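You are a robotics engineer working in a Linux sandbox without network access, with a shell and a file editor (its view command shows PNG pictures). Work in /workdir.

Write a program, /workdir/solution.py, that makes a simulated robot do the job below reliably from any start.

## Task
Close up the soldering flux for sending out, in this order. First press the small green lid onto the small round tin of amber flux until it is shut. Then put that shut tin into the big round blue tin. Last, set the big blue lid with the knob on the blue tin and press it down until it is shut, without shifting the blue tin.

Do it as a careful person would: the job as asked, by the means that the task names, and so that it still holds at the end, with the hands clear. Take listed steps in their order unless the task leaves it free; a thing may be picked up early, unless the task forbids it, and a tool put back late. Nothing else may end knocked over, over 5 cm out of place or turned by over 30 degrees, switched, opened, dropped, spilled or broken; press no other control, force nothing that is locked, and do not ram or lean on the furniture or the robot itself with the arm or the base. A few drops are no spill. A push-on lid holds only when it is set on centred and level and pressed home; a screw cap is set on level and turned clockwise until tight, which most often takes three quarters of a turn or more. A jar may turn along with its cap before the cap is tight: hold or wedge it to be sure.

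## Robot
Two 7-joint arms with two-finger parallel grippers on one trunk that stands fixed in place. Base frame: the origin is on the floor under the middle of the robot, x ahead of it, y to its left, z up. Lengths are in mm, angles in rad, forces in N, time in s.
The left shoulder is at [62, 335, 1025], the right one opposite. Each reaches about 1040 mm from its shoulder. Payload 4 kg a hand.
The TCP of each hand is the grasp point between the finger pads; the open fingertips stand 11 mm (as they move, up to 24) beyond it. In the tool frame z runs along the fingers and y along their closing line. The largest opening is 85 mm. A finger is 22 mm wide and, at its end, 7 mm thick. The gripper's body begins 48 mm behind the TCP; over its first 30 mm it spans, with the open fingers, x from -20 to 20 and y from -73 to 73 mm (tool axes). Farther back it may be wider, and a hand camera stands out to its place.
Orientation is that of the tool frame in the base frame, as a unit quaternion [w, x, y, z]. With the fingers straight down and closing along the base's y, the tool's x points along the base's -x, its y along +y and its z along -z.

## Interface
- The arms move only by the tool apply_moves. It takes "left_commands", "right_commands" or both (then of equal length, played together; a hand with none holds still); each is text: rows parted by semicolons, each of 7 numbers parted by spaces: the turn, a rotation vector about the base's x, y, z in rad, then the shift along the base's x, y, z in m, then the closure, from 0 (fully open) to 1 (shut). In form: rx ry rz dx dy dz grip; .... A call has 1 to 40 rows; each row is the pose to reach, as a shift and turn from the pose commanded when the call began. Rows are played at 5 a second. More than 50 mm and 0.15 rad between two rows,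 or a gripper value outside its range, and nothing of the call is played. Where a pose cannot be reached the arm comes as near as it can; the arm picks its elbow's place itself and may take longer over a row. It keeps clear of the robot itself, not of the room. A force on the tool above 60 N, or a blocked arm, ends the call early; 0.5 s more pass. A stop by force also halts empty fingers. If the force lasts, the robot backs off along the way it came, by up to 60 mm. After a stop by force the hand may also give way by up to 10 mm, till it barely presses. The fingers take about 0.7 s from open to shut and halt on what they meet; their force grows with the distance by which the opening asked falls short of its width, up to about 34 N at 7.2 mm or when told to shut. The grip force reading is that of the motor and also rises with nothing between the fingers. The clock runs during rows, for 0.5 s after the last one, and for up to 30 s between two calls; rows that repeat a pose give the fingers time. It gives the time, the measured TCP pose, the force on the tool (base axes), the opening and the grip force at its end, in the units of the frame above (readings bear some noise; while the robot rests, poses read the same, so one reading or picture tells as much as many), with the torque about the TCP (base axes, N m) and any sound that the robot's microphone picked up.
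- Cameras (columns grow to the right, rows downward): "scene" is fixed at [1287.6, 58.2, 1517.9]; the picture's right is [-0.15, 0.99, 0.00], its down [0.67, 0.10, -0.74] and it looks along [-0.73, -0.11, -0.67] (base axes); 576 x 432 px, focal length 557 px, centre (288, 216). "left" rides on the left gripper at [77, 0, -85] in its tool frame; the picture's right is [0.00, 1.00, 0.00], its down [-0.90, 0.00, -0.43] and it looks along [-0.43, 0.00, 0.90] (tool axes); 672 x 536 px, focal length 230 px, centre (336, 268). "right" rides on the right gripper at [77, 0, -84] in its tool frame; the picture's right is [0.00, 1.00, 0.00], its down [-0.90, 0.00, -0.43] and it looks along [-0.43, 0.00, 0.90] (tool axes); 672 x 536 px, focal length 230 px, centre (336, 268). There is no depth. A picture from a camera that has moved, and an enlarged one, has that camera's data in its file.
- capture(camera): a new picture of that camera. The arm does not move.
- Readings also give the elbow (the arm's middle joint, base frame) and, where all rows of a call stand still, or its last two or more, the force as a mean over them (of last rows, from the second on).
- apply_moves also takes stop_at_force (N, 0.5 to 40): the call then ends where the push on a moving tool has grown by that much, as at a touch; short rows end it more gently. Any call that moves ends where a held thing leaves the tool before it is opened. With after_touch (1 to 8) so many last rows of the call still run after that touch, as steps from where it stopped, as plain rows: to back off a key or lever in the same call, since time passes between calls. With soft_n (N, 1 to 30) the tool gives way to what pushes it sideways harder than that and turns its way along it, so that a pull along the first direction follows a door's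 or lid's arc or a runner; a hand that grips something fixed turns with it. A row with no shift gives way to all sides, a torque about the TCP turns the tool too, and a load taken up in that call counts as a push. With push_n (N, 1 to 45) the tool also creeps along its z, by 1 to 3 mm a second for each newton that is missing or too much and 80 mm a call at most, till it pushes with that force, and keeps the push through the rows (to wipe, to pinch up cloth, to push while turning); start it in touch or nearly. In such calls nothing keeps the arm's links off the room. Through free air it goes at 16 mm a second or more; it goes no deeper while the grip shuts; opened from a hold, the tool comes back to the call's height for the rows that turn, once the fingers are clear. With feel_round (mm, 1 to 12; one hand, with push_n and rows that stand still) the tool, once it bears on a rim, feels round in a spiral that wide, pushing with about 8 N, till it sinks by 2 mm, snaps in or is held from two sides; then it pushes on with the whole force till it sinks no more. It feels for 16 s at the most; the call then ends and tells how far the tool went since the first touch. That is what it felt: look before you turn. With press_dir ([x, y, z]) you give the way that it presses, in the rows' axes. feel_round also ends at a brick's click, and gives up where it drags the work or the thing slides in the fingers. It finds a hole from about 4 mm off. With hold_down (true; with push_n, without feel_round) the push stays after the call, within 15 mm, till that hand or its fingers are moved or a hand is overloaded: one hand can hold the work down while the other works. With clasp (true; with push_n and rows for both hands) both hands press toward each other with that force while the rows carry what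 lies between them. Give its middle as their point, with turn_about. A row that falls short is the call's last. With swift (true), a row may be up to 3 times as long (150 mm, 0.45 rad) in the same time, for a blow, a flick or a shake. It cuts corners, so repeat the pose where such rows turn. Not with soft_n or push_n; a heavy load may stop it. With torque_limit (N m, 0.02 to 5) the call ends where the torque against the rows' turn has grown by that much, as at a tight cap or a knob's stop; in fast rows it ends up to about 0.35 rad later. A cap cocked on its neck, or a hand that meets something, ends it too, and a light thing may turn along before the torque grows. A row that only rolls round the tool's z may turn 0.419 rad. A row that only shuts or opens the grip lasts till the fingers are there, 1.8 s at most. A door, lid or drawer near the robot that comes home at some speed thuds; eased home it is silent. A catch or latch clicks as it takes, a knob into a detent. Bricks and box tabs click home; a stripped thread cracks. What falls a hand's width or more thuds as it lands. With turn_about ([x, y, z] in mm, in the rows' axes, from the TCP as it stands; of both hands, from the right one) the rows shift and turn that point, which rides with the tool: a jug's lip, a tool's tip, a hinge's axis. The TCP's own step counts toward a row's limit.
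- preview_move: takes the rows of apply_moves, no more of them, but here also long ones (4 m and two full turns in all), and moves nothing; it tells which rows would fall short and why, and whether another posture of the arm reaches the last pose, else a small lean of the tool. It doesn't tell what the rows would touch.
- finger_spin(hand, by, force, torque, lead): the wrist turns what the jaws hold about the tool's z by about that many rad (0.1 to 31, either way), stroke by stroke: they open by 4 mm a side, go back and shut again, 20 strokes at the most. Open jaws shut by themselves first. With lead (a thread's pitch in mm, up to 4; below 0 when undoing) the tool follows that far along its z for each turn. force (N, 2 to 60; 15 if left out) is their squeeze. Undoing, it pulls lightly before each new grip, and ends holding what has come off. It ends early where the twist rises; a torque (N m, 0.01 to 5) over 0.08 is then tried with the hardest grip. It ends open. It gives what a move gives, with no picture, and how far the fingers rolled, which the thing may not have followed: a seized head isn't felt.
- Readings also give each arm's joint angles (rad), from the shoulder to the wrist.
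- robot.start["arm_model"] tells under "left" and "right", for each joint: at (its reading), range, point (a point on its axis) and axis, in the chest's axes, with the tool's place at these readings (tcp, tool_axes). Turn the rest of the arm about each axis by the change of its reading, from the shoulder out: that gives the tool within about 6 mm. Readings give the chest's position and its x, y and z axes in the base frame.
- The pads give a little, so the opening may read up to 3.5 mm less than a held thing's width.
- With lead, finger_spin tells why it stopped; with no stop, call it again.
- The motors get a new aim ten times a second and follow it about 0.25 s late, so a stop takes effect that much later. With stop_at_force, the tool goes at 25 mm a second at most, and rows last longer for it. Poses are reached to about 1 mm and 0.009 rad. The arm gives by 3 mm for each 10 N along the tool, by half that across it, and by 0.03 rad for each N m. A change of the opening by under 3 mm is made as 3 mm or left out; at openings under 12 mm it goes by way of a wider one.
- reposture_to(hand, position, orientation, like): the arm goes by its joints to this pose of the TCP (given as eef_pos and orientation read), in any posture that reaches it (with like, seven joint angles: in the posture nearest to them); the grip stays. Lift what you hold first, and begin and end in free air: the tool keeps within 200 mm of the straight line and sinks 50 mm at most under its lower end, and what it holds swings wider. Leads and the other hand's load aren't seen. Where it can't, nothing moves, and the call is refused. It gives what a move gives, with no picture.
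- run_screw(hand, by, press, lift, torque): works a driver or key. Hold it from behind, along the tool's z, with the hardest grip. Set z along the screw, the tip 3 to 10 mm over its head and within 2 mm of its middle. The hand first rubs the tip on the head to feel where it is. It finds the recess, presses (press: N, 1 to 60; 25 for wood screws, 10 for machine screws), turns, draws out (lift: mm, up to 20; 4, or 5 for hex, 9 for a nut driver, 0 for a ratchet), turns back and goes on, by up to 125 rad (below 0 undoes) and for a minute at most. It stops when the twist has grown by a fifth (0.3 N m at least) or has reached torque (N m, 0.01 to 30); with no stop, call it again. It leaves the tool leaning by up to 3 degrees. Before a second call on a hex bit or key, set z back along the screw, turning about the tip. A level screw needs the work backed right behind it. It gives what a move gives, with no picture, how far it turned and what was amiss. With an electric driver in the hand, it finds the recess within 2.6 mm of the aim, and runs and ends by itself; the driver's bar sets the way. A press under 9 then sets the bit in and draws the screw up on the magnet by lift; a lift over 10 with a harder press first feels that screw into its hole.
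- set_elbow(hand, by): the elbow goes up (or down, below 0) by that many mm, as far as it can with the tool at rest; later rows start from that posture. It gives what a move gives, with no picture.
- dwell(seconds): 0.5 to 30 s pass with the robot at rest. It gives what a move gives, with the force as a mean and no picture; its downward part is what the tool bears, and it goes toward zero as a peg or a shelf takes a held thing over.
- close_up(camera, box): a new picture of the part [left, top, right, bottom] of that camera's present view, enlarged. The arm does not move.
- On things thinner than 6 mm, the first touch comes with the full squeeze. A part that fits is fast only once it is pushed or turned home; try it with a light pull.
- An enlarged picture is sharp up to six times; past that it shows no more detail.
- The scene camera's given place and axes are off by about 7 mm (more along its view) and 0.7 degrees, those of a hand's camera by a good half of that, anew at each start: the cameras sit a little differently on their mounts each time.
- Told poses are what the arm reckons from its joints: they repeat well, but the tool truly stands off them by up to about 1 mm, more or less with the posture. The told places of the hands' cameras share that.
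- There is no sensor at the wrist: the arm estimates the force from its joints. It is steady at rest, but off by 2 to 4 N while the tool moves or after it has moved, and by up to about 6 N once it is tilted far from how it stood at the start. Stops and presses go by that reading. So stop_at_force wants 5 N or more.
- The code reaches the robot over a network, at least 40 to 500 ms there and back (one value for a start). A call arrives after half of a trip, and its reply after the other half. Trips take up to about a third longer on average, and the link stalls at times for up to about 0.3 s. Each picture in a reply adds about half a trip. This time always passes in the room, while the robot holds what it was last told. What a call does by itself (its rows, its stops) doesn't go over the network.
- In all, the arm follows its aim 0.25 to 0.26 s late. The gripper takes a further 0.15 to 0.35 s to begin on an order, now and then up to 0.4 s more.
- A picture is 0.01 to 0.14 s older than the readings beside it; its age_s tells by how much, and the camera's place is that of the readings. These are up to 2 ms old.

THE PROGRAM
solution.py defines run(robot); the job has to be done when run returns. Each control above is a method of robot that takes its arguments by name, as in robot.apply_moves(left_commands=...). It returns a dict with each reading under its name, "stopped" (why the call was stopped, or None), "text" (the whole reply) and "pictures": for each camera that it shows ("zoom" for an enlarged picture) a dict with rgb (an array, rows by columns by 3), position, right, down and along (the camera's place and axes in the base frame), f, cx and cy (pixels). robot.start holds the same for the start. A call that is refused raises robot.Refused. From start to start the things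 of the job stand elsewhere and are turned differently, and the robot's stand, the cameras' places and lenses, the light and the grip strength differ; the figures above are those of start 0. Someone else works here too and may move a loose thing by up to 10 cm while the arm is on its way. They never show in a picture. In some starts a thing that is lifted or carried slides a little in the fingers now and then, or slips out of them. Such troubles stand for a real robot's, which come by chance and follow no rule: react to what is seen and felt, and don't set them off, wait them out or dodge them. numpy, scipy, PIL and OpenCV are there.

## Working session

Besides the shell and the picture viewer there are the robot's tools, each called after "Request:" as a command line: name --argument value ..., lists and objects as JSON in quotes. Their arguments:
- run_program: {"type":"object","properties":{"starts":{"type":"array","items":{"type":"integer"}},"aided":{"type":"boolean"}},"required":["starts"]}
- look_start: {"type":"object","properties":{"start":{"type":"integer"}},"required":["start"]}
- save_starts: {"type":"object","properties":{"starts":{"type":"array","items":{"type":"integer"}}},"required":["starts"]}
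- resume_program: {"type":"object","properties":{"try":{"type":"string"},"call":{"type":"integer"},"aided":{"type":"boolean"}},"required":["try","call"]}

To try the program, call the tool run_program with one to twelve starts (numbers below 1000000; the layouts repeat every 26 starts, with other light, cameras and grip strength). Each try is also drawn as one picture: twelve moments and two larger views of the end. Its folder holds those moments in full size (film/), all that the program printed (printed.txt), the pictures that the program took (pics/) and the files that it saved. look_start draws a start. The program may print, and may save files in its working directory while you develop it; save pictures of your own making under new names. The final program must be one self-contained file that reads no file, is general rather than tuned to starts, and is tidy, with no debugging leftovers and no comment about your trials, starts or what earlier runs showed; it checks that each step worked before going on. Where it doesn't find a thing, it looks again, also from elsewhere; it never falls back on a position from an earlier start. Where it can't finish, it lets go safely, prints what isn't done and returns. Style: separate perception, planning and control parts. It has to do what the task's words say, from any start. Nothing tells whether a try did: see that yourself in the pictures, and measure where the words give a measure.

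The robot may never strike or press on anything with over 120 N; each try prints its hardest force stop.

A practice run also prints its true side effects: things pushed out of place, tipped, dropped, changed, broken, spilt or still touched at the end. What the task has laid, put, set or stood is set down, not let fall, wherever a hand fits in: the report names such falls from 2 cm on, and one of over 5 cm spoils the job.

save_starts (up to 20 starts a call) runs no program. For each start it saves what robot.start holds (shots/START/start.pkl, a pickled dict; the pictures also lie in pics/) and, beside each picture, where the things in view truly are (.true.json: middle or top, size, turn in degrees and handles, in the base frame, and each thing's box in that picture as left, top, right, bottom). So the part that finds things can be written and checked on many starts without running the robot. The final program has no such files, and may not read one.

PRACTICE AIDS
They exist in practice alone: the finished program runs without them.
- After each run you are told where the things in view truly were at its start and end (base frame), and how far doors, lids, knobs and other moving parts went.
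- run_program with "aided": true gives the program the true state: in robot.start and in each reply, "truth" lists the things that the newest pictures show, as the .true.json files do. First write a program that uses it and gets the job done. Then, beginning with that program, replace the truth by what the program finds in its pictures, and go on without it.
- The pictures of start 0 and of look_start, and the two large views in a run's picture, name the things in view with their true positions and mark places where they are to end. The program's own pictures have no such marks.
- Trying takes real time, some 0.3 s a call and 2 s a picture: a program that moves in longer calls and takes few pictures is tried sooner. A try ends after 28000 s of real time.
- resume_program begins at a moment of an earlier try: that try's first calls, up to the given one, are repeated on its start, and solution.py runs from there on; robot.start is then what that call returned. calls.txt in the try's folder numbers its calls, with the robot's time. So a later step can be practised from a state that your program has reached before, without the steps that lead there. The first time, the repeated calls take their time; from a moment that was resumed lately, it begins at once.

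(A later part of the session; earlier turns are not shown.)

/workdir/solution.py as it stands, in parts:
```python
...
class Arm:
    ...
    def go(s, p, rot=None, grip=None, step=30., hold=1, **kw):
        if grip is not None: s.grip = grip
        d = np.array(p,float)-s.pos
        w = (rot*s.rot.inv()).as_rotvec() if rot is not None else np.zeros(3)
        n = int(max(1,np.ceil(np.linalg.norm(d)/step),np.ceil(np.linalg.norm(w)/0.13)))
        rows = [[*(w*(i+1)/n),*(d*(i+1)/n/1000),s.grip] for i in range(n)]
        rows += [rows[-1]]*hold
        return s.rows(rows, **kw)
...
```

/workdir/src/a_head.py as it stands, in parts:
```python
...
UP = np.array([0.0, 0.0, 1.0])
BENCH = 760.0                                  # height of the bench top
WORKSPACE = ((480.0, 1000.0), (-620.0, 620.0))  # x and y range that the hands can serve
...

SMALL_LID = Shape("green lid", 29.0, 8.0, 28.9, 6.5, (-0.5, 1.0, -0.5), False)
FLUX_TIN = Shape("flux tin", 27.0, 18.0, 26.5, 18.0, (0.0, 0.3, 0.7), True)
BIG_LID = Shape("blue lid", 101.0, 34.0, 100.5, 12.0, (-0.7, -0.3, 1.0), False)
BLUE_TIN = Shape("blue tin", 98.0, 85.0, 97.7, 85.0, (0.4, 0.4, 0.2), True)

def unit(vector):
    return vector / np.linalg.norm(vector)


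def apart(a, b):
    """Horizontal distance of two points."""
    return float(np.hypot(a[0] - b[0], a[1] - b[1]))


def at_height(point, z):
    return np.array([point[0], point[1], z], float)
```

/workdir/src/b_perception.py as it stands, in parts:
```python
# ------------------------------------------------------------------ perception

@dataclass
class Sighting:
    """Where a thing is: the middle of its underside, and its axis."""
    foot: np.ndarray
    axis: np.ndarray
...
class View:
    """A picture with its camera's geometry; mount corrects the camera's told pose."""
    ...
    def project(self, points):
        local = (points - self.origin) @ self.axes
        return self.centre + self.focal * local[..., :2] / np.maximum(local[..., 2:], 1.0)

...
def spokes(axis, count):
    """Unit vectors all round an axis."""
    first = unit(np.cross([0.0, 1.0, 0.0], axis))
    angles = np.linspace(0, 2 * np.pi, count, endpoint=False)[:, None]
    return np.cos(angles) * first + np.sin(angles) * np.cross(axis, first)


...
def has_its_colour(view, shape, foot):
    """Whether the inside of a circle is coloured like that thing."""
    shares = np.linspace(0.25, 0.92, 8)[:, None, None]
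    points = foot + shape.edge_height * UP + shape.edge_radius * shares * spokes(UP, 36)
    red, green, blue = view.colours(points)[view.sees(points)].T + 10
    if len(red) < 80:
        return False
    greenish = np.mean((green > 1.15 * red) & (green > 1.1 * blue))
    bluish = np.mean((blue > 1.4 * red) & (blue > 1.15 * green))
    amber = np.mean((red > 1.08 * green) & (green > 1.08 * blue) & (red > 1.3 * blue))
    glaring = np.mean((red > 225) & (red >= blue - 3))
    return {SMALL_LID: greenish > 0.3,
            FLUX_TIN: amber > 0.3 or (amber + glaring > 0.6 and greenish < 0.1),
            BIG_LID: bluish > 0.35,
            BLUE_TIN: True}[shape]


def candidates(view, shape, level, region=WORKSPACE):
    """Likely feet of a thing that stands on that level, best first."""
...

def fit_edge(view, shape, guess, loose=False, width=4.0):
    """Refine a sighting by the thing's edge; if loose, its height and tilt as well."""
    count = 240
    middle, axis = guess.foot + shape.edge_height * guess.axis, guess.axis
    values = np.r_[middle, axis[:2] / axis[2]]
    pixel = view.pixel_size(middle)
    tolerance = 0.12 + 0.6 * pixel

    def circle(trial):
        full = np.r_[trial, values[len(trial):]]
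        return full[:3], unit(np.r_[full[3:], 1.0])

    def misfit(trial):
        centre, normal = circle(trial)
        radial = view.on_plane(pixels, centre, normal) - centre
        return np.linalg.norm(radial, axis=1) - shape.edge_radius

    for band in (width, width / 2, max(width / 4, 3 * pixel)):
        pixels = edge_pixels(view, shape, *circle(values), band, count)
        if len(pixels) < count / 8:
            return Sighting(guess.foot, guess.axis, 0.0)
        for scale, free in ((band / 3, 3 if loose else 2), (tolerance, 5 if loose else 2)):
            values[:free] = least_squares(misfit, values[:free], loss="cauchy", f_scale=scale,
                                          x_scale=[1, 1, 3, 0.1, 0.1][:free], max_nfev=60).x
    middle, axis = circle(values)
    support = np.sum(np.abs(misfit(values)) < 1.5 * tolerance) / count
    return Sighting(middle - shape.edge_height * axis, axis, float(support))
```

```bash
cd /workdir; python3 -c "
import pickle
for i in range(13):
    s=pickle.load(open(f'shots/{i}/start.pkl','rb')); print(i,s['left_joint angles'],s['right_joint angles'])
"
python3 - <<'EOF'
s=open('/workdir/src/a_head.py').read()
s=s.replace('29.0, 8.0, 28.9, 6.5,','29.0, 8.0, 28.9, 5.3,').replace('101.0, 34.0, 100.5, 12.0','101.0, 34.0, 100.3, 14.0')
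s=s.replace('''

def unit(vector):''','''
SMALL_SEAT = 13.0       # height of a lid's underside above the bench, once it lies on its tin
BIG_SEAT = 72.0
BIG_LID_FACE = 18.0     # height of the big lid's face around the knob
KNOB_WIDTH = 22.0


def unit(vector):''')
open('/workdir/src/a_head.py','w').write(s)
s=open('/workdir/src/b_perception.py').read()
s=s.replace("BLUE_TIN: True}","BLUE_TIN: bluish < 0.5}")
s+='''def measure(view, shape, guess):
    """Fit a thing's edge: level, unless a tilted circle suits the picture clearly better."""
    level = fit_edge(view, shape, Sighting(guess.foot, UP), free=3)
    start = level if level.support > 0.3 else guess
    tilted = fit_edge(view, shape, start, free=5)
    clearly = tilted.tilt > 0.03 and tilted.support > level.support + 0.08
    return tilted if clearly else level


def find(view, shape, levels, region):
    """The best-supported sighting of a thing near one of these levels, or None."""
    options = [option for level in levels for option in candidates(view, shape, level, region)[:3]]
    fits = [measure(view, shape, option) for option in options]
    fits = [fit for fit in fits
            if fit.support > MIN_SUPPORT and min(levels) - 6 < fit.foot[2] < max(levels) + 10]
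    return max(fits, key=lambda fit: fit.support, default=None)


class Camera:
    """Takes the pictures of one camera and finds things in them."""

    def __init__(self, robot, name):
        self.robot, self.name = robot, name
        self.mount = np.zeros(6)
        self.frame = View(robot.start["pictures"][name])

    def picture(self):
        return self.robot.capture(camera=self.name)["pictures"][self.name]

    def view(self):
        return View(self.picture(), self.mount)

    def enlarged(self, view, shape, sighting):
        """A new picture of the part of the view that holds the thing."""
        rim = sighting.foot + shape.edge_height * UP + (shape.radius + 10) * spokes(UP, 24)
        pixels = np.clip(view.project(rim), 0, view.size)
        low, high = pixels.min(axis=0), pixels.max(axis=0)
        half = view.size / 2 * max(np.max((high - low) / view.size), 1 / 6)
        middle = np.clip((low + high) / 2, half, view.size - half)
        box = [int(round(value)) for value in (*(middle - half), *(middle + half))]
        return View(self.robot.close_up(camera=self.name, box=box)["pictures"]["zoom"], self.mount)

    def sharpen(self, view, shape, sighting):
        """Measure a thing again in an enlarged picture; None if its edge isn't there."""
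        fit = measure(self.enlarged(view, shape, sighting), shape, sighting)
        return fit if fit.support > MIN_SUPPORT else None


def region_round(point, span):
    """The part of the workspace within a span of a point."""
    return [(max(low, value - span), min(high, value + span))
            for (low, high), value in zip(WORKSPACE, point)]


'''
s=s.replace('''def fit_edge(view, shape, guess, loose=False, width=4.0):
    """Refine a sighting by the thing's edge; if loose, its height and tilt as well."""
    count = 240''','''def fit_edge(view, shape, guess, free):
    """Refine a sighting by the thing's edge: its place (free = 3), or its tilt too (5)."""
    count, width = 240, 4.0''')
s=s.replace('''        for scale, free in ((band / 3, 3 if loose else 2), (tolerance, 5 if loose else 2)):
            values[:free] = least_squares(misfit, values[:free], loss="cauchy", f_scale=scale,
                                          x_scale=[1, 1, 3, 0.1, 0.1][:free], max_nfev=60).x
''','''        for scale in (band / 3, tolerance):
            values[:free] = least_squares(misfit, values[:free], loss="cauchy", f_scale=scale,
                                          x_scale=[1, 1, 3, 0.1, 0.1][:free], max_nfev=40).x
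''')
s=s.replace('''perception

@dataclass''','''perception

MIN_SUPPORT = 0.35      # share of an edge that must be seen to believe in a thing


@dataclass''')
open('/workdir/src/b_perception.py','w').write(s)
EOF
cat > src/c_planning.py <<'EOF'
# -------------------------------------------------------------------- planning

LEANS = np.radians([25, 31, 37])    # the first is preferred; the others reach farther
CAMERA_AHEAD = 34.0                 # of the TCP, at the preferred lean
SAFE_HEIGHT = BENCH + 160.0         # a TCP this high passes over the shut blue tin


def ahead(heading):
    return np.array([np.cos(heading), np.sin(heading), 0.0])


def orientation(heading, lean=LEANS[0]):
    """Fingers down and leaning toward the heading, closing across it, camera in front."""
    z = np.sin(lean) * ahead(heading) - np.cos(lean) * UP
    x = np.cos(lean) * ahead(heading) + np.sin(lean) * UP
    return Rotation.from_matrix(np.stack([x, np.cross(z, x), z], axis=1))


def heading_of(rotation):
    across = rotation.apply([0.0, 1.0, 0.0])
    return float(np.arctan2(across[0], -across[1]))


def lean_of(rotation):
    return float(np.arcsin(rotation.apply([1.0, 0.0, 0.0])[2]))


def finger_length(opening):
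    """How far the fingertips stand beyond the TCP; they swing out as they close."""
    return np.sqrt(57.5 ** 2 - (opening / 2 - 5.5) ** 2) - 33.0


def fingertip(rotation, opening):
    """From the TCP to the middle between the lowest edges of the leaning fingers."""
    return rotation.apply([-11.0, 0.0, finger_length(opening)])


def hand_points(opening):
    """Points that fill the hand's outline, in the tool frame."""
    pad = opening / 2
    boxes = [((-11, 11), (pad, pad + 8), (0, finger_length(opening))),      # fingertip
             ((-12, 12), (pad, pad + 16), (-20, 0)),                        # finger
             ((-20, 20), (15, min(pad + 30, 73)), (-48, -20)),              # links
             ((-20, 20), (0, 73), (-80, -48)),                              # knuckles
             ((-42, 42), (0, 45), (-190, -70)),                             # body
             ((42, 97), (0, 22), (-115, -72))]                              # camera
    half = np.vstack([np.stack(np.meshgrid(*[np.linspace(a, b, int((b - a) / 9) + 2)
                                             for a, b in box]), axis=-1).reshape(-1, 3)
                      for box in boxes])
    return np.vstack([half, half * [1, -1, 1]])


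def clearance(points, obstacles):
    """Least distance from points to the obstacles, a {shape: sighting}; the blue tin is hollow."""
    least = np.inf
    for shape, sighting in obstacles.items():
        beside = np.linalg.norm(points[:, :2] - sighting.foot[:2], axis=1) - shape.radius
        beside = np.abs(beside) if shape is BLUE_TIN else np.maximum(beside, 0)
        above = np.maximum(points[:, 2] - sighting.foot[2] - shape.height, 0)
        least = min(least, np.hypot(beside, above).min())
    return least


class Reach:
    """What one arm can reach, from the robot's model of it."""

    def __init__(self, start, side):
        model = start["arm_model"][side]
        _, shoulder, _, elbow, _, wrist, _ = np.array(model["point"])
        self.shoulder = shoulder + start["chest position"]
        self.length = np.linalg.norm(elbow - shoulder) + np.linalg.norm(wrist - elbow)
        self.hand = np.linalg.norm(model["tcp"] - wrist)
        # The way round the vertical that takes the last joint away from its nearer end.
        self.roll_sense = -np.sign(model["axis"][6][2] * model["at"][6])

    def outward(self, point):
        return float(np.arctan2(point[1] - self.shoulder[1], point[0] - self.shoulder[0]))

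    def spare(self, tcp, rotation):
        wrist = tcp - rotation.apply([0.0, 0.0, self.hand])
        return self.length - np.linalg.norm(wrist - self.shoulder)

    def choose(self, stops, opening, obstacles, leans=LEANS, wish=None):
        """The orientation with room and reach to spare at all stops; None if there is none.

        stops(rotation) gives the TCP places that the hand takes with that orientation.
        """
        outline = hand_points(opening)
        outward = self.outward(stops(orientation(0.0))[0])
        best, least = None, np.inf
        for rank, lean in enumerate(leans):
            for heading in outward + np.radians(np.arange(-100, 101, 5)):
                rotation = orientation(heading, lean)
                places, turned = stops(rotation), rotation.apply(outline)
                spare = min(self.spare(place, rotation) for place in places)
                room = min(clearance(place + turned, obstacles) for place in places)
                off = heading - outward if wish is None else 3 * np.sin(heading - wish)
                cost = (rank + off ** 2 + (max(20 - spare, 0) / 8) ** 2
                        + (max(22 - room, 0) / 8) ** 2)
                if spare > 3 and room > 3 and cost < least:
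                    best, least = rotation, cost
        return best


def way_is_clear(start, goal, opening, load, obstacles):
    """Whether the hand and its load (points in the tool frame) pass on the straight way."""
    (p0, r0), (p1, r1) = start, goal
    outline = np.vstack([hand_points(opening), load])
    turn = (r1 * r0.inv()).as_rotvec()
    return all(clearance(p0 + share * (p1 - p0)
                         + (Rotation.from_rotvec(share * turn) * r0).apply(outline), obstacles) > 6
               for share in np.linspace(0, 1, 25))


EOF
cat > src/d_control.py <<'EOF'
# --------------------------------------------------------------------- control

FULL_OPENING = 85.0
TOUCH_FORCE = 6.0
PRESS_FORCES = (10, 17, 24, 31, 38, 45)
PRESS_SLANT = 0.3   # the loaded arm gives way forward by this share of its give in height


class Setback(Exception):
    """A step went wrong; a fresh look and another attempt may mend it."""


class Readings:
    """The robot's newest readings, and the snaps heard so far."""

    def __init__(self, robot):
        self.values = robot.start
        self.snaps = 0

    def update(self, reply):
        self.values = reply
        self.snaps += any(line.startswith("heard") and ("snap" in line or "click" in line)
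                          for line in reply["text"].splitlines())


class Arm:
    """Moves one hand, and keeps track of the pose that it was last told to take."""

    def __init__(self, robot, side, readings):
        self.robot, self.side, self.readings = robot, side, readings
        self.camera = Camera(robot, side)
        self.reach = Reach(robot.start, side)
        self.asked_opening = FULL_OPENING
        self.aim, self.aim_rotation = self.position, self.rotation

    def reading(self, name):
        return self.readings.values[f"{self.side}_{name}"]

    @property
    def position(self):
        return np.array(self.reading("eef_pos"), float)

    @property
    def rotation(self):
        w, x, y, z = self.reading("orientation")
        return Rotation.from_quat([x, y, z, w])

    @property
    def force(self):
        return np.array(self.reading("contact_force"), float)

    @property
    def opening(self):
        return float(self.reading("gripper_width"))

    def play(self, shares, shift=np.zeros(3), turn=np.zeros(3), **options):
        """Play one row for each share of a shift and turn; returns why it stopped, or None."""
        closure = 1 - self.asked_opening / FULL_OPENING
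        rows = ";".join(" ".join(f"{value:.5f}" for value in (*share * turn, *share * shift / 1000,
                                                              closure)) for share in shares)
        reply = self.robot.apply_moves(**{f"{self.side}_commands": rows}, **options)
        self.readings.update(reply)
        self.aim = self.aim + shares[-1] * shift
        self.aim_rotation = Rotation.from_rotvec(shares[-1] * turn) * self.aim_rotation
        if reply["stopped"] or "out of reach" in reply["text"]:
            self.forget_aim()
            return reply["stopped"] or "out of reach"
        return None

    def forget_aim(self):
        self.aim, self.aim_rotation = self.position, self.rotation

    def move(self, place, rotation=None, pace=30.0):
        """Go straight to a pose through free air, easing in and out; pace is in mm a row."""
        shift = place - self.aim
        turn = np.zeros(3) if rotation is None else (rotation * self.aim_rotation.inv()).as_rotvec()
        steps = max(np.linalg.norm(shift) / pace, np.linalg.norm(turn) / (0.004 * pace))
        count = int(np.ceil(np.pi / 2 * steps)) + 1
        if count > 39:
            self.move(self.aim + shift / 2, Rotation.from_rotvec(turn / 2) * self.aim_rotation, pace)
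            self.move(place, rotation, pace)
            return
        shares = (1 - np.cos(np.pi * np.minimum(np.arange(1, count + 2) / count, 1))) / 2
        stop = self.play(shares, shift, turn)
        if stop:
            raise Setback(f"the {self.side} hand was stopped on its way ({stop})")

    def rise_to(self, z, pace=30.0):
        if self.aim[2] < z - 1:
            self.move(at_height(self.aim, z), pace=pace)

    def set_opening(self, opening):
        if opening != self.asked_opening:
            self.asked_opening = opening
            self.play([0.0] * 5)

    def lower_until_touch(self, z, pace=2.5):
        """Sink toward a height; returns whether something was touched on the way."""
        start, rotation = self.aim, self.aim_rotation
        drop = start[2] - z
        count = int(np.clip(np.ceil(drop / pace), 2, 37))
        shares = np.minimum(np.arange(1, count + 3) / count, 1)
        stop = self.play(shares, -drop * UP, stop_at_force=TOUCH_FORCE)
        if stop and "force on the tool changed" not in stop:
            raise Setback(f"the {self.side} hand was stopped on its way down ({stop})")
        if stop:
            self.aim, self.aim_rotation = at_height(start, self.position[2]), rotation
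        return bool(stop)

    def line_up(self, point, target):
        """Sink till a point of the tool frame is at the target, more finely than one move does.

        The arm ignores shifts under a millimetre, so each correction rides on a step down.
        """
        def error():
            return target - self.position - self.rotation.apply(point)

        for _ in range(4):
            for gap in (2.5, 0.0):
                shift = error() * [0.7, 0.7, 1.0] + gap * UP
                self.move(self.aim + shift, pace=4.0)
            if np.hypot(*error()[:2]) < 0.3:
                break
            self.move(self.aim + 5 * UP, pace=4.0)

    def press(self, enough):
        """From a touch, press straight down harder and harder till enough(force), then ease off.

        Sideways force is steered away at each stage, so that the work is not shifted.
        """
        direction = unit(-UP - PRESS_SLANT * ahead(heading_of(self.rotation)))
        options = {"press_dir": direction.round(4).tolist()}
        ramp = np.minimum(np.arange(1, 8) / 3, 1)
        idle = self.force

        def push(force):
            sideways = np.clip(0.3 * (self.force - idle), -2.5, 2.5) * [1, 1, 0]
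            return self.play(ramp, sideways, push_n=force, **options)

        for force in PRESS_FORCES:
            if push(force) or enough(force):
                break
        push(2)
        self.play(ramp, 12 * UP)
        self.forget_aim()


EOF
cat > src/e_job.py <<'EOF'
# ------------------------------------------------------------------------- job

ATTEMPTS = 8
SMALL_OPENING = 69.0    # of the fingers round the small lid
KNOB_OPENING = 46.0


@dataclass
class Load:
    """A lid in the hand: its foot and axis in the tool frame, and where it was taken from."""
    shape: Shape
    foot: np.ndarray
    axis: np.ndarray
    source: np.ndarray
    below: float        # how far what hangs under it (the shut tin) reaches down

    def outline(self):
        return self.foot - self.below * self.axis + self.shape.radius * spokes(self.axis, 48)


class Worker:
    """One arm's skills: looking for things, taking them, setting them on and pressing them."""

    def __init__(self, robot, side, readings, known):
        self.arm = Arm(robot, side, readings)
        self.camera = self.arm.camera
        self.scene = Camera(robot, "scene")
        self.known = known      # the newest sighting of each thing, shared by both arms
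        self.load = None

    # ---- moving about

    def obstacles(self, *ignored):
        return {shape: seen for shape, seen in self.known.items() if shape not in ignored}

    def get_ready(self):
        """Roll the hand round so that its camera is in front, beside its own shoulder."""
        arm = self.arm
        home = self.home()
        halfway = heading_of(arm.rotation) + arm.reach.roll_sense * np.pi / 2
        arm.move((arm.aim + home) / 2, orientation(halfway, LEANS[0] / 2))
        arm.move(home, orientation(0.0))

    def home(self):
        return np.array([620.0, 1.25 * self.arm.reach.shoulder[1], BENCH + 250])

    def withdraw(self):
        self.arm.rise_to(SAFE_HEIGHT)
        self.arm.move(self.home(), orientation(0.0))

    def travel(self, place, rotation, *ignored):
        """Go to a pose: at the height of the higher end if that way is clear, else over all."""
        arm = self.arm
        load = self.load.outline() if self.load else np.zeros((0, 3))
        pace = 18.0 if self.load else 30.0
        obstacles = self.obstacles(*ignored, self.load.shape if self.load else None)
        for z in np.arange(max(arm.aim[2], place[2]), BENCH + 300, 8.0):
            if way_is_clear((at_height(arm.aim, z), arm.aim_rotation),
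                            (at_height(place, z), rotation), arm.opening, load, obstacles):
                arm.rise_to(z, pace)
                break
        arm.move(at_height(place, max(arm.aim[2], place[2])), rotation, pace)
        if arm.aim[2] > place[2] + 1:
            arm.move(place, pace=pace)

    def hover(self, point, z=SAFE_HEIGHT):
        """Bring the camera over a point, or as near as the arm reaches."""
        reach = self.arm.reach
        heading = reach.outward(point)
        rotation = orientation(heading)
        place = at_height(point - CAMERA_AHEAD * ahead(heading), z)
        while reach.spare(place, rotation) < 15:
            place -= 10 * ahead(heading)
        self.arm.rise_to(SAFE_HEIGHT)
        self.arm.move(place, rotation)

    # ---- looking

    def calibrate(self, point):
        """Find how the hand's camera sits, from views of the bench round a point."""
        arm = self.arm
        heading = arm.reach.outward(point)
        place = at_height(point, BENCH + 180)
        while arm.reach.spare(place, orientation(heading)) < 70:
            place -= 10 * ahead(heading)
        pictures = []
        for side in (1, -1):
            for across, roll in ((50, 1.0), (50, 0.0), (-50, 0.0), (-50, -1.0)):
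                shifted = place + side * across * np.cross(UP, ahead(heading))
                arm.move(shifted, orientation(heading) * Rotation.from_rotvec([0, 0, side * roll]))
                pictures.append(self.camera.picture())
            mount = calibrate_mount(pictures)
            if mount is not None:
                self.camera.mount = mount
                return
        raise Setback(f"the {arm.side} camera could not be calibrated")

    def look(self, shape, levels=(BENCH,), span=230.0):
        """Look for a thing from where the hand is; None if it is not seen."""
        view = self.camera.view()
        sighting = find(view, shape, levels, region_round(view.origin, span))
        sighting = sighting and self.camera.sharpen(view, shape, sighting)
        if sighting:
            self.known[shape] = sighting
        if shape is not BLUE_TIN and BLUE_TIN in self.known:
            tin = find(view, BLUE_TIN, (BENCH,), region_round(self.known[BLUE_TIN].foot, 130))
            if tin and tin.support > 0.45 and apart(tin.foot, self.known[BLUE_TIN].foot) > 4:
                self.known[BLUE_TIN] = tin
        return sighting

    def places_to_look(self, shape, levels):
        """Where it was last seen, then where the room's camera suggests, then all along."""
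        if shape in self.known:
            yield self.known.pop(shape).foot, SAFE_HEIGHT
        self.withdraw()
        view = self.scene.view()
        hints = [hint for level in levels for hint in candidates(view, shape, level)[:2]]
        for hint in sorted(hints, key=lambda hint: -hint.support)[:3]:
            yield hint.foot, SAFE_HEIGHT
        side = np.sign(self.arm.reach.shoulder[1])
        for x, y in ((650, 450), (800, 300), (650, 200), (750, 50), (620, -50)):
            yield np.array([x, side * y, BENCH]), BENCH + 230

    def search(self, shape, levels=(BENCH,)):
        """Find a thing, with an empty hand."""
        for point, z in self.places_to_look(shape, levels):
            self.hover(point, z)
            sighting = self.look(shape, levels, span=300.0)
            if sighting:
                return sighting
        raise Setback(f"the {shape.name} was not found")

    def check_load(self):
        """Measure how the lid lies in the fingers now."""
        arm, load = self.arm, self.load
        view = self.camera.view()
        guess = Sighting(arm.position + arm.rotation.apply(load.foot), arm.rotation.apply(load.axis))
        seen = self.camera.sharpen(view, load.shape, guess)
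        if seen is None:
            levels = guess.foot[2] - np.array([0.0, 8.0])
            seen = find(view, load.shape, levels, region_round(guess.foot, 25))
            seen = seen and self.camera.sharpen(view, load.shape, seen)
        if seen is None or not self.grips():
            raise Setback(f"the {load.shape.name} is not in the fingers as it should be")
        load.foot = arm.rotation.inv().apply(seen.foot - arm.position)
        load.axis = arm.rotation.inv().apply(seen.axis)

    def grips(self):
        width = KNOB_WIDTH if self.load.shape is BIG_LID else 2 * SMALL_LID.radius
        return width - 6 < self.arm.opening < width + 3

    # ---- handling

    def approach(self, shape, levels, tip_at, opening, ignored):
        """Come to rest just over a thing, following it if it has been moved.

        tip_at(sighting, rotation) tells where the fingertips are to go; returns the sighting.
        """
        arm = self.arm
        sighting = self.look(shape, levels) or self.search(shape, levels)
        arm.set_opening(opening)
        for _ in range(4):
            def stops(rotation):
                place = tip_at(sighting, rotation) - fingertip(rotation, opening)
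                return [place, at_height(place, place[2] + 45)]

            wish = np.arctan2(sighting.axis[1], sighting.axis[0]) if sighting.tilt > 0.1 else None
            rotation = arm.reach.choose(stops, opening, self.obstacles(shape, *ignored), wish=wish)
            if rotation is None:
                raise Setback(f"the hand cannot get at the {shape.name}")
            self.travel(stops(rotation)[1], rotation)
            expected = sighting
            sighting = self.look(shape, levels) or self.search(shape, levels)
            if apart(stops(rotation)[1], arm.position) < 4 and apart(sighting.foot, expected.foot) < 4:
                place = stops(rotation)[0]
                arm.move(at_height(place, sighting.foot[2] + shape.height + 8
                                   - fingertip(rotation, opening)[2]), rotation, pace=15.0)
                return sighting
        raise Setback(f"the {shape.name} does not stay in place")

    def take(self, shape, levels, ignored=()):
        """Grip a lid (the small one by its rim, the big one by its knob) as low as it goes."""
        arm = self.arm
        opening, width = ((KNOB_OPENING, KNOB_WIDTH) if shape is BIG_LID
                          else (SMALL_OPENING, 2 * shape.radius))

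        def tip_at(sighting, rotation):
            if shape is BIG_LID:
                tip, back = sighting.foot + BIG_LID_FACE * sighting.axis, 4.5
            else:
                tip = at_height(sighting.foot + 4 * sighting.axis, BENCH)
                back = 2.5 + 0.2 * (sighting.foot[2] - BENCH)
            return tip - back * ahead(heading_of(rotation))

        sighting = self.approach(shape, levels, tip_at, opening, ignored)
        rotation = arm.aim_rotation
        floor = (tip_at(sighting, rotation) - fingertip(rotation, opening))[2]
        if not arm.lower_until_touch(floor - 12) or abs(arm.position[2] - floor) > 4:
            raise Setback(f"the fingers did not come down round the {shape.name}")
        growth = (fingertip(rotation, opening) - fingertip(rotation, width))[2]
        arm.move(arm.aim + (growth + 0.3) * UP)
        arm.set_opening(max(width - 12, 0.0))
        inverse = arm.rotation.inv()
        below = sighting.foot[2] - BENCH if shape is SMALL_LID and sighting.tilt < 0.05 else 0.0
        self.load = Load(shape, inverse.apply(sighting.foot - arm.position),
                         inverse.apply(sighting.axis), sighting.foot, below)
        self.check_load()
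        del self.known[shape]
        return sighting

    def load_place(self, foot, rotation):
        """The TCP place that puts the held lid's foot at a point."""
        return foot - rotation.apply(self.load.foot)

    def level_lean(self):
        """The lean at which the held lid is level."""
        return float(np.arctan2(self.load.axis[0], -self.load.axis[2]))

    def carry_pose(self, feet, ignored):
        """An orientation in which the held lid is level at all places feet(rotation)."""
        rotation = self.arm.reach.choose(
            lambda rotation: [self.load_place(foot, rotation) for foot in feet(rotation)],
            SMALL_OPENING, self.obstacles(self.load.shape, *ignored), leans=[self.level_lean()])
        if rotation is None:
            raise Setback(f"the {self.load.shape.name} cannot be brought there level")
        return rotation

    def let_go(self):
        """Open the fingers and lift them off."""
        arm, load = self.arm, self.load
        if load:
            foot = arm.position + arm.rotation.apply(load.foot)
            self.known[load.shape] = Sighting(at_height(foot, max(foot[2], BENCH)), UP)
            arm.set_opening(KNOB_OPENING if load.shape is BIG_LID else SMALL_OPENING)
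            self.load = None
        arm.rise_to(arm.aim[2] + 45)

    def set_on(self, tin_shape, seat, aside):
        """Set the held lid on its tin, centred and level, and let go.

        aside(rotation) leads from the tin to where the lid does not hide it from the camera.
        """
        arm, load = self.arm, self.load
        rim = BENCH + tin_shape.height
        for _ in range(5):
            tin = self.known[tin_shape]
            over = at_height(tin.foot, rim + 9)
            rotation = self.carry_pose(lambda rotation: [at_height(over, BENCH + seat), over,
                                                         over + aside(rotation)], [tin_shape])
            self.travel(self.load_place(over + aside(rotation), rotation), rotation)
            seen = self.look(tin_shape)
            if seen is None:
                raise Setback(f"the {tin_shape.name} is no longer where it was")
            if apart(seen.foot, tin.foot) > 12:
                continue
            over = at_height(seen.foot, rim + 9)
            arm.move(self.load_place(over, rotation), pace=18.0)
            self.check_load()
            if abs(self.level_lean() - lean_of(rotation)) > 0.025:
                continue
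            arm.line_up(load.foot, at_height(over, rim + 2.5))
            seated = self.load_place(at_height(over, BENCH + seat), rotation)[2]
            touched = arm.lower_until_touch(seated - 10, pace=1.2)
            if touched and abs(arm.position[2] - seated) < 2.5:
                self.let_go()
                return
            arm.rise_to(self.load_place(over, rotation)[2], pace=10.0)
        raise Setback(f"the {load.shape.name} did not go onto the {tin_shape.name}")

    def press_home(self, shape, level, snaps, ignored):
        """Press a lid's middle with shut fingers; returns whether it has snapped since snaps."""
        arm = self.arm

        def tip_at(sighting, _):
            return sighting.foot + shape.height * UP

        sighting = self.approach(shape, (level,), tip_at, 0.0, ignored)
        top = (tip_at(sighting, None) - fingertip(arm.aim_rotation, 0.0))[2]
        if not arm.lower_until_touch(top - 12) or abs(arm.position[2] - top) > 4:
            raise Setback(f"the fingers did not come down on the {shape.name}")
        arm.press(lambda force: force > 20 and arm.readings.snaps > snaps)
        arm.rise_to(top + 45)
        return arm.readings.snaps > snaps

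    def recover(self):
        """After a setback: set down what is still held where it came from, and rise."""
        arm, load = self.arm, self.load
        arm.play([0.0] * 2)
        if load and self.grips():
            rotation = arm.aim_rotation
            place = self.load_place(load.source, rotation)
            try:
                self.travel(place + 15 * UP, rotation)
                arm.lower_until_touch(place[2] - 25)
            except Setback:
                pass
        self.let_go()
        arm.rise_to(SAFE_HEIGHT)


def lies_at(sighting, level):
    return abs(sighting.foot[2] - level) < 3.0 and sighting.tilt < 0.06


class Job:
    """The three steps, each tried till it is seen to have worked."""

    def __init__(self, robot):
        self.robot = robot
        self.readings = Readings(robot)
        self.known = {}
        self.right = Worker(robot, "right", self.readings, self.known)
        self.left = Worker(robot, "left", self.readings, self.known)
        self.flux_shut = self.flux_packed = self.blue_shut = False

    def prepare(self):
        view = View(self.robot.start["pictures"]["scene"])
        for shape in (SMALL_LID, FLUX_TIN, BLUE_TIN, BIG_LID):
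            hints = candidates(view, shape, BENCH)
            if hints:
                self.known[shape] = hints[0]
        self.left.get_ready()
        self.right.get_ready()

    def shut_flux_tin(self):
        hand = self.right
        levels, seat = (BENCH, BENCH + SMALL_SEAT), BENCH + SMALL_SEAT
        snaps = self.readings.snaps
        lid = hand.look(SMALL_LID, levels) or hand.search(SMALL_LID, levels)
        if not lies_at(lid, seat):
            hand.look(FLUX_TIN) or hand.search(FLUX_TIN)
            hand.take(SMALL_LID, levels)
            hand.set_on(FLUX_TIN, SMALL_SEAT, lambda rotation: -45 * ahead(heading_of(rotation)))
            lid = hand.look(SMALL_LID, levels) or hand.search(SMALL_LID, levels)
            if not lies_at(lid, seat):
                raise Setback("the green lid does not lie level on the flux tin")
        self.known.pop(FLUX_TIN, None)
        if not hand.press_home(SMALL_LID, seat, snaps, ()):
            print("No snap was heard from the green lid; lifting it will show whether it holds.")
        self.flux_shut = True

    def pack_flux_tin(self):
        hand, arm = self.right, self.right.arm
        lid = hand.take(SMALL_LID, (BENCH, BENCH + SMALL_SEAT))
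        arm.rise_to(arm.aim[2] + 14, pace=8.0)
        rotation = arm.aim_rotation
        hand.travel(arm.aim - 45 * ahead(heading_of(rotation)), rotation)
        if not lies_at(lid, BENCH + SMALL_SEAT) or hand.look(FLUX_TIN):
            self.flux_shut = False
            raise Setback("the flux tin did not come up with its lid")
        for _ in range(4):
            tin = self.known[BLUE_TIN]
            inside = at_height(tin.foot, BENCH + SMALL_SEAT) + 8 * ahead(arm.reach.outward(tin.foot))
            over = inside + (BLUE_TIN.height + 14) * UP
            rotation = hand.carry_pose(lambda _: [inside, over], ())
            hand.travel(hand.load_place(over, rotation), rotation)
            seen = hand.look(BLUE_TIN)
            if seen is None:
                raise Setback("the blue tin is no longer where it was")
            if apart(seen.foot, tin.foot) < 4:
                break
        else:
            raise Setback("the blue tin does not stay in place")
        hand.check_load()
        floor = hand.load_place(inside, rotation)[2]
        if not arm.lower_until_touch(floor - 14, pace=4.5) or abs(arm.position[2] - floor) > 7:
            raise Setback("the flux tin did not come down on the blue tin's floor")
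        hand.let_go()
        arm.rise_to(SAFE_HEIGHT)
        lid = hand.look(SMALL_LID, (BENCH + SMALL_SEAT,))
        if not (lid and lies_at(lid, BENCH + SMALL_SEAT) and apart(lid.foot, seen.foot) < 65):
            raise Setback("the flux tin does not stand in the blue tin")
        del self.known[SMALL_LID]
        self.flux_packed = True

    def shut_blue_tin(self):
        hand = self.left
        levels, seat = (BENCH, BENCH + BIG_SEAT), BENCH + BIG_SEAT
        snaps = self.readings.snaps
        lid = hand.search(BIG_LID, levels)
        if not lies_at(lid, seat):
            hand.take(BIG_LID, levels)
            back = unit(at_height(lid.foot - self.known[BLUE_TIN].foot, 0.0))
            hand.set_on(BLUE_TIN, BIG_SEAT, lambda _: 140 * back)
            lid = hand.look(BIG_LID, levels) or hand.search(BIG_LID, levels)
            if not lies_at(lid, seat):
                raise Setback("the blue lid does not lie level on the blue tin")
        if not hand.press_home(BIG_LID, seat, snaps, (BLUE_TIN,)):
            raise Setback("the blue lid did not snap shut")
        lid = hand.look(BIG_LID, (seat,))
        if not (lid and lies_at(lid, seat)):
            raise Setback("the blue lid is not level after pressing")
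        self.blue_shut = True

    def persist(self, worker, step, done):
        """Repeat a step till done(); returns whether that came about."""
        for _ in range(ATTEMPTS):
            try:
                step()
            except (Setback, self.robot.Refused) as setback:
                print(f"Setback: {setback}.")
                worker.recover()
            if done():
                return True
        return False

    def run(self):
        self.prepare()
        middle = self.known[BLUE_TIN].foot if BLUE_TIN in self.known else np.array([700.0, 0.0, BENCH])
        self.right.calibrate(middle - [0, 260, 0])
        self.right.look(BLUE_TIN, span=350.0) or self.right.search(BLUE_TIN)

        def flux_steps():
            if not self.flux_shut:
                self.shut_flux_tin()
            self.pack_flux_tin()

        packed = self.persist(self.right, flux_steps, lambda: self.flux_packed)
        self.right.withdraw()
        if packed:
            self.left.calibrate(middle + [0, 160, 0])
            self.persist(self.left, self.shut_blue_tin, lambda: self.blue_shut)
            self.left.withdraw()


def run(robot):
    job = Job(robot)
    try:
        job.run()
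    except (Setback, robot.Refused) as setback:
        print(f"Gave up: {setback}.")
    undone = [text for done, text in ((job.flux_shut, "shutting the flux tin"),
                                      (job.flux_packed, "putting it into the blue tin"),
                                      (job.blue_shut, "shutting the blue tin")) if not done]
    print("Not done: " + ", ".join(undone) + "." if undone else "All three steps are done.")
EOF
cat > dev/hook.py <<'EOF'


# ---- development logging (not part of the final program)
import sys as _sys, pickle as _pickle, inspect as _inspect
np.set_printoptions(precision=2, suppress=True, linewidth=220)
_LOG = open('log.txt', 'w'); _TRUE = {}; _SEEN = []
_N = {'green lid': 'flux tin lid', 'flux tin': 'flux tin', 'blue lid': 'lid', 'blue tin': 'spares tin'}
def _log(*a): print(*a, file=_LOG, flush=True)
def _who():
    return '<'.join([f.function for f in _inspect.stack(0)[2:9] if f.function not in ('play', 'w', 'call', '<lambda>', 'persist', 'run', '_run', 'flux_steps')][:3])
class _Spy:
    def __init__(s, robot): s._r = robot; s.n = 0; s.start = robot.start; s.Refused = robot.Refused; s.note(robot.start)
    def note(s, r):
        for t in r.get('truth') or []:
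            if t['name'] in _N.values():
                old = _TRUE.get(t['name'])
                _TRUE[t['name']] = t
    def __getattr__(s, name):
        def call(**kw):
            r = getattr(s._r, name)(**kw); s.n += 1; s.note(r)
            if name == 'apply_moves':
                n = 'left' if 'left_commands' in kw else 'right'
                ex = [l[:110] for l in r['text'].split('\n') if not l.startswith(('left_', 'right_', 'chest', 'time_s', 'left joints allow', 'right joints allow', 'stops so far'))]
                ex = ['touch' if 'force on the tool changed' in l else l for l in ex]
                _log('#%d t%.0f' % (s.n, r['time_s']), _who(), n[0], r[n + '_eef_pos'], 'F', r[n + '_contact_force'], 'w', r[n + '_gripper_width'], 'j', np.round(r[n + '_joint angles'], 1).tolist()[3:], kw.get('push_n', ''), ex or '')
            return r
        return call
_sharpen = Camera.sharpen; _enl = Camera.enlarged
def _e(self, view, shape, sighting):
    v = _enl(self, view, shape, sighting); self._v = v
    return v
def _s(self, view, shape, sighting):
    r = _sharpen(self, view, shape, sighting); t = _TRUE.get(_N[shape.name])
    tr = None if t is None else np.r_[t['centre'][:2], t['centre'][2] - shape.height / 2]
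    _SEEN.append(dict(shape=shape.name, view=self._v.__dict__, wide=view.__dict__, guess=(sighting.foot, sighting.axis), true=t, who=_who(), n=self.robot.n))
    _log('   see', _who(), shape.name, 'NONE' if r is None else '%s tilt %.1f sup %.2f' % (r.foot, np.degrees(r.tilt), r.support), '' if t is None or r is None else 'err %s truetilt %s' % (r.foot - tr, t['tilt']))
    return r
Camera.sharpen = _s; Camera.enlarged = _e
_cal = calibrate_mount
def calibrate_mount(p):
    m = _cal(p); _log('   mount', None if m is None else (np.degrees(m[:3]), m[3:])); return m
_lu = Arm.line_up
def _l(self, point, target):
    _lu(self, point, target); _log('   lined up err', self.position + self.rotation.apply(point) - target)
Arm.line_up = _l
_print = print
def print(*a, **k):
    _print(*a, **k)
    if 'file' not in k: _print('>>>', *a, file=_LOG, flush=True)
_run = run
def run(robot):
    try: _run(_Spy(robot))
    finally: _pickle.dump(_SEEN, open('seen.pkl', 'wb'))
EOF
cat > dev/build.sh <<'EOF'
#!/bin/bash
cd /workdir; cat src/[a-e]_*.py > solution.py
if [ "$1" != final ]; then cat dev/hook.py >> solution.py; fi
python3 -c "import ast;ast.parse(open('solution.py').read())" && wc -l solution.py
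EOF
chmod +x dev/build.sh; dev/build.sh
```

```text
0 [0.297, 0.374, -0.389, 1.223, 0.138, 1.571, 2.48] [-0.665, 0.595, -1.403, 1.463, 0.586, 1.567, 2.433]
1 [0.529, 0.117, -0.093, 1.391, 0.01, 1.634, 2.522] [-0.773, 0.079, 0.049, 1.58, -0.003, 1.484, -2.32]
2 [0.534, 0.155, -0.129, 1.319, 0.019, 1.667, 2.482] [-0.857, 0.082, -0.038, 1.585, 0.003, 1.473, -2.323]
3 [-0.007, 0.202, -0.489, 1.295, 0.096, 1.667, 2.677] [-0.162, 0.33, -0.822, 1.477, 0.241, 1.442, 2.477]
4 [0.141, 0.241, -0.37, 1.401, 0.086, 1.513, 2.635] [-0.805, 0.396, -1.539, 1.522, 0.398, 1.602, 2.421]
5 [0.635, 0.169, -0.023, 1.323, 0.003, 1.649, 2.484] [-0.806, 0.079, 0.003, 1.525, 0.0, 1.536, -2.33]
6 [-0.665, 0.414, -1.477, 1.429, 0.415, 1.66, 2.377] [-0.169, 0.239, -0.728, 1.326, 0.157, 1.634, 2.602]
7 [0.016, 0.36, -0.682, 1.403, 0.225, 1.459, 2.45] [-0.099, 0.216, -0.614, 1.293, 0.126, 1.67, 2.651]
8 [-0.002, 0.305, -0.656, 1.248, 0.185, 1.648, 2.525] [-0.834, 0.094, -0.023, 1.676, 0.002, 1.372, -2.332]
9 [-0.229, 0.218, -0.756, 1.325, 0.15, 1.655, 2.639] [-0.058, 0.271, -0.644, 1.388, 0.161, 1.534, 2.567]
10 [-0.005, 0.316, -0.637, 1.442, 0.187, 1.445, 2.51] [0.138, 0.103, -0.504, 1.407, 0.049, 1.642, 2.506]
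11 [0.209, 0.099, -0.422, 1.417, 0.04, 1.632, 2.517] [0.565, 0.14, -0.075, 1.361, 0.01, 1.641, 2.501]
12 [-0.084, 0.264, -0.66, 1.395, 0.161, 1.538, 2.576] [-0.264, 0.318, -0.915, 1.478, 0.251, 1.468, 2.489]
1071 solution.py
```

Request:
run_program --starts '[0]' --aided true

```text
start 0: the program ran to its end; ended at 314 s after 184 calls; force stops 0; side effects: none; picture: runs/009_start0/film.png
truly, at the start (base frame, mm): flux tin middle [690.0, -241.0, 769.0], turned 52.0 degrees; spares tin middle [711.0, -64.0, 802.0], turned 17.0 degrees; lid middle [740.0, 250.0, 777.0], turned -90.0 degrees
truly, at the end (base frame, mm): spares tin middle [711.0, -64.0, 802.0], turned 17.0 degrees; lid middle [711.0, -65.0, 849.0], turned -115.0 degrees; six volt battery middle [915.0, 395.0, 813.0], turned -93.0 degrees; torch charging plug middle [688.0, -701.0, 797.0], turned -90.0 degrees; torch slider middle [631.0, -705.0, 792.0], slid to 0.0 (shut 0.0, open 7.0); yellow torch middle [649.0, -705.0, 775.0], turned -90.0 degrees; soldering iron switch middle [649.0, -785.0, 800.0], turned to -12.0 degrees (shut -12.0, open 12.0); black meter lead middle [925.0, 233.0, 763.0]; fan bottom plate middle [1004.0, -464.0, 787.0], turned -68.0 degrees; power strip switch middle [740.0, -785.0, 800.0], turned to 12.0 degrees (shut -12.0, open 12.0); worn power switch button middle [981.0, -578.0, 807.0], slid to -0.0 (shut 0.0, open 3.0); worn power switch middle [989.0, -564.0, 805.0], turned -118.0 degrees; black battery wire middle [1011.0, -439.0, 796.0]
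truly, parts that move: torch slider slides from 0 (shut) to 7 (open) mm: 0 at the start, 0 to 0 on the way, 0 at the end; soldering iron switch turns from -12 (shut) to 12 (open) degrees: -12 at the start, -12 to -12 on the way, -12 at the end; power strip switch turns from -12 (shut) to 12 (open) degrees: 12 at the start, 12 to 12 on the way, 12 at the end; new power switch button slides from 0 (shut) to 3 (open) mm: -0 at the start, -0 to -0 on the way, -0 at the end; worn power switch button slides from 0 (shut) to 3 (open) mm: -0 at the start, -0 to -0 on the way, -0 at the end; fan speed slider slides from 0 (shut) to 5 (open) mm: 0 at the start, 0 to 0 on the way, 0 at the end; voltmeter dial turns from 0 (shut) to 90 (open) degrees: 0 at the start, 0 to 0 on the way, 0 at the end; brass wool slides from 0 (shut) to 11 (open) mm: -0 at the start, -0 to -0 on the way, -0 at the end
All three steps are done.
```

```bash
cd /workdir; sed -e 's/ j \[[^]]*\]//' runs/009_start0/log.txt | cut -c1-190 | grep -v "move<line_up\|move<calibrate\|move<travel\|move<get_ready\|set_opening\|rise_to"
```

```text
   mount (array([-0.24,  0.12, -0.31]), array([5.17, 1.19, 1.11]))
#14 t45 move<hover<search r [667.5, -68.1, 919.9] F [-0.2, -0.8, -0.5] w 85.3  
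   see look<search<<module> blue tin [710.74 -63.83 759.92] tilt 0.0 sup 0.92 err [-0.26  0.17  0.42] truetilt 0
   see look<shut_flux_tin green lid [ 830.65 -301.06  760.26] tilt 0.0 sup 1.00 err [ 0.65 -1.06  0.26] truetilt 0
   see look<shut_flux_tin flux tin [ 689.94 -240.78  760.78] tilt 0.0 sup 0.83 err [-0.06  0.22  0.78] truetilt 0
   see look<approach<take green lid [ 830.66 -301.01  760.3 ] tilt 0.0 sup 1.00 err [ 0.66 -1.01  0.3 ] truetilt 0
   see look<approach<take green lid [ 829.5  -299.34  760.23] tilt 0.0 sup 1.00 err [-0.5   0.66  0.23] truetilt 0
#28 t61 move<approach<take r [829.7, -298.7, 795.3] F [-0.1, -1.1, -0.5] w 69.2  
#29 t64 lower_until_touch<take<shut_flux_tin r [830.3, -298.4, 779.7] F [-0.3, -0.6, 1.0] w 69.2  ['touch']
#30 t66 move<take<shut_flux_tin r [830.3, -298.6, 781.4] F [0.4, -0.4, 0.0] w 69.2  
   see check_load<take<shut_flux_tin green lid [ 829.46 -297.73  760.45] tilt 0.0 sup 0.94 err [-0.54  1.27  0.45] truetilt 0
   see look<set_on<shut_flux_tin flux tin [ 689.55 -240.46  760.61] tilt 0.0 sup 0.79 err [-0.45  0.54  0.61] truetilt 0
#38 t78 move<set_on<shut_flux_tin r [690.8, -239.8, 808.0] F [0.6, -0.3, 0.6] w 58.0  
   see check_load<set_on<shut_flux_tin green lid [ 690.21 -240.03  786.6 ] tilt 0.0 sup 0.94 err [-0.79 -0.03  0.6 ] truetilt 0
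   lined up err [ 0.16 -0.07  0.2 ]
#46 t89 lower_until_touch<set_on<shut_flux_tin r [690.8, -240.6, 798.4] F [0.2, -0.3, 0.1] w 58.0  ['touch']
   see look<set_on<shut_flux_tin flux tin [ 689.07 -240.4   760.51] tilt 0.0 sup 0.80 err [0.07 0.6  0.51] truetilt 0
#51 t95 move<set_on<shut_flux_tin r [689.3, -240.2, 808.3] F [-0.7, -0.6, 0.1] w 58.0  
   see check_load<set_on<shut_flux_tin green lid [ 687.92 -240.25  786.51] tilt 7.6 sup 0.94 err [-1.08  0.75  0.51] truetilt 7
   see look<set_on<shut_flux_tin flux tin [ 689.09 -240.59  760.41] tilt 0.0 sup 0.78 err [0.09 0.41 0.41] truetilt 0
#59 t104 move<set_on<shut_flux_tin r [687.6, -241.6, 809.1] F [-1.2, -0.7, 0.5] w 58.0  
   see check_load<set_on<shut_flux_tin green lid [ 689.23 -240.3   786.91] tilt 0.0 sup 0.94 err [-0.77  0.7  -0.09] truetilt 1
   lined up err [-0.45 -0.21  5.31]
#74 t126 lower_until_touch<set_on<shut_flux_tin r [687.4, -241.9, 796.0] F [-1.5, -1.2, 1.3] w 58.0  ['touch']
   see look<shut_flux_tin green lid [ 689.02 -240.52  773.47] tilt 0.0 sup 1.00 err [0.02 0.48 0.47] truetilt 0
   see look<approach<press_home green lid [ 689.01 -240.51  773.45] tilt 0.0 sup 1.00 err [0.01 0.49 0.45] truetilt 0
   see look<approach<press_home green lid [ 688.98 -240.51  773.47] tilt 0.0 sup 0.72 err [-0.02  0.49  0.47] truetilt 0
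#86 t141 move<approach<press_home r [688.4, -240.4, 815.4] F [0.2, 0.1, 0.0] w 0.0  
#87 t143 lower_until_touch<press_home<shut_flux_tin r [689.6, -240.0, 807.3] F [0.1, -1.4, 0.9] w 0.0  ['touch']
#88 t146 push<press<press_home r [688.8, -240.2, 807.1] F [0.9, -1.8, 9.6] w 0.0 10 
#89 t148 push<press<press_home r [688.6, -240.2, 806.8] F [-0.3, -1.2, 18.2] w 0.0 17 
#90 t150 push<press<press_home r [688.2, -240.5, 805.6] F [-2.7, -1.7, 26.4] w 0.0 24 ['heard: snap']
#91 t152 push<press<press_home r [687.6, -240.4, 806.3] F [-0.1, -1.3, 2.7] w 0.0 2 
#92 t154 press<press_home<shut_flux_tin r [687.0, -240.9, 817.1] F [0.1, -1.0, 0.0] w 0.0  
   see look<approach<take green lid [ 688.17 -240.09  772.37] tilt 0.0 sup 0.72 err [-0.83  0.91  0.37] truetilt 0
   see look<approach<take green lid [ 688.05 -240.43  772.52] tilt 0.0 sup 1.00 err [-0.95  0.57  0.52] truetilt 0
#101 t166 move<approach<take r [686.4, -240.8, 807.8] F [-1.1, 0.0, 0.4] w 69.2  
#102 t170 lower_until_touch<take<pack_flux_tin r [686.7, -240.9, 779.5] F [-0.3, 0.1, 1.3] w 69.2  ['touch']
#103 t171 move<take<pack_flux_tin r [686.4, -240.8, 781.7] F [1.0, 0.5, -0.2] w 69.2  
   see check_load<take<pack_flux_tin green lid [ 687.86 -239.91  772.73] tilt 0.0 sup 0.96 err [-1.14  0.09  0.73] truetilt 0
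   see look<pack_flux_tin blue tin [710.27 -63.69 759.97] tilt 0.0 sup 0.59 err [-0.73  0.31  0.47] truetilt 0
   see check_load<pack_flux_tin green lid [717.97 -60.41 872.08] tilt 0.0 sup 0.92 err [-1.03  0.59  0.08] truetilt 0
#116 t194 lower_until_touch<pack_flux_tin r [717.6, -61.2, 786.2] F [0.4, -0.7, 0.9] w 58.8  ['touch']
   see look<pack_flux_tin green lid [718.91 -60.16 775.53] tilt 0.0 sup 1.00 err [-0.09  0.84 -0.47] truetilt 0
#122 t206 move<withdraw<<module> r [620.8, -417.5, 1010.1] F [-0.3, 0.2, 0.1] w 69.2  
   mount (array([ 0.32, -0.05,  0.63]), array([-0.09,  4.19, -5.07]))
#131 t227 move<hover<search l [691.5, 263.2, 920.3] F [0.2, -0.5, 0.4] w 85.3  
   see look<search<shut_blue_tin blue lid [740.66 251.52 760.04] tilt 0.0 sup 1.00 err [0.66 1.52 0.04] truetilt 0
   see look<approach<take blue lid [740.65 251.51 760.02] tilt 0.0 sup 1.00 err [0.65 1.51 0.02] truetilt 0
   see look<approach<take blue lid [740.33 251.51 760.22] tilt 0.0 sup 0.70 err [0.33 1.51 0.22] truetilt 0
#141 t240 move<approach<take l [736.4, 251.1, 827.0] F [-1.8, 1.2, -0.5] w 46.3  
#142 t243 lower_until_touch<take<shut_blue_tin l [736.3, 251.5, 802.8] F [-1.1, 0.3, 0.8] w 46.3  ['touch']
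#143 t244 move<take<shut_blue_tin l [736.3, 251.5, 804.9] F [-1.2, -0.9, -0.4] w 46.3  
   see check_load<take<shut_blue_tin blue lid [740.31 252.84 760.7 ] tilt 0.0 sup 0.70 err [0.31 1.84 0.7 ] truetilt 0
   see look<set_on<shut_blue_tin blue tin [711.18 -62.65 759.93] tilt 0.0 sup 0.70 err [0.18 1.35 0.43] truetilt 0
#151 t260 move<set_on<shut_blue_tin l [706.6, -62.7, 897.3] F [-0.6, -0.5, -0.2] w 20.9  
   see check_load<set_on<shut_blue_tin blue lid [710.05 -62.54 853.37] tilt 0.0 sup 0.69 err [0.05 2.46 1.37] truetilt 0
   lined up err [-0.13 -0.19 -0.43]
#162 t277 lower_until_touch<set_on<shut_blue_tin l [708.0, -62.4, 877.4] F [-2.2, -1.2, 0.9] w 20.9  ['touch']
   see look<shut_blue_tin<<module> blue lid [711.79 -62.84 832.34] tilt 0.0 sup 0.75 err [0.79 2.16 0.34] truetilt 0
   see look<approach<press_home blue lid [711.79 -62.88 832.25] tilt 0.0 sup 0.75 err [0.79 2.12 0.25] truetilt 0
   see look<approach<press_home blue lid [711.78 -62.71 832.37] tilt 0.0 sup 0.70 err [0.78 2.29 0.37] truetilt 0
#174 t292 move<approach<press_home l [711.2, -62.5, 900.0] F [-0.2, -1.2, 0.9] w 0.0  
#175 t294 lower_until_touch<press_home<shut_blue_tin l [711.3, -62.6, 892.4] F [0.1, 0.0, 1.1] w 0.0  ['touch']
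#176 t296 push<press<press_home l [711.1, -62.6, 892.3] F [0.9, -0.7, 9.7] w 0.0 10 
#177 t298 push<press<press_home l [710.8, -62.5, 892.2] F [0.5, 0.2, 16.9] w 0.0 17 
#178 t301 push<press<press_home l [710.6, -62.1, 892.1] F [0.9, -0.6, 24.3] w 0.0 24 
#179 t303 push<press<press_home l [711.3, -62.7, 892.3] F [0.2, 0.2, 4.0] w 0.0 2 
#180 t305 press<press_home<shut_blue_tin l [711.1, -62.8, 900.9] F [-0.5, 0.0, -1.0] w 0.0  
   see look<shut_blue_tin<<module> blue lid [711.84 -62.93 832.47] tilt 0.0 sup 0.71 err [0.84 2.07 0.47] truetilt 0
#184 t314 move<withdraw<<module> l [619.3, 419.0, 1009.7] F [-1.8, -1.7, 0.9] w 0.0  
>>> All three steps are done.
```

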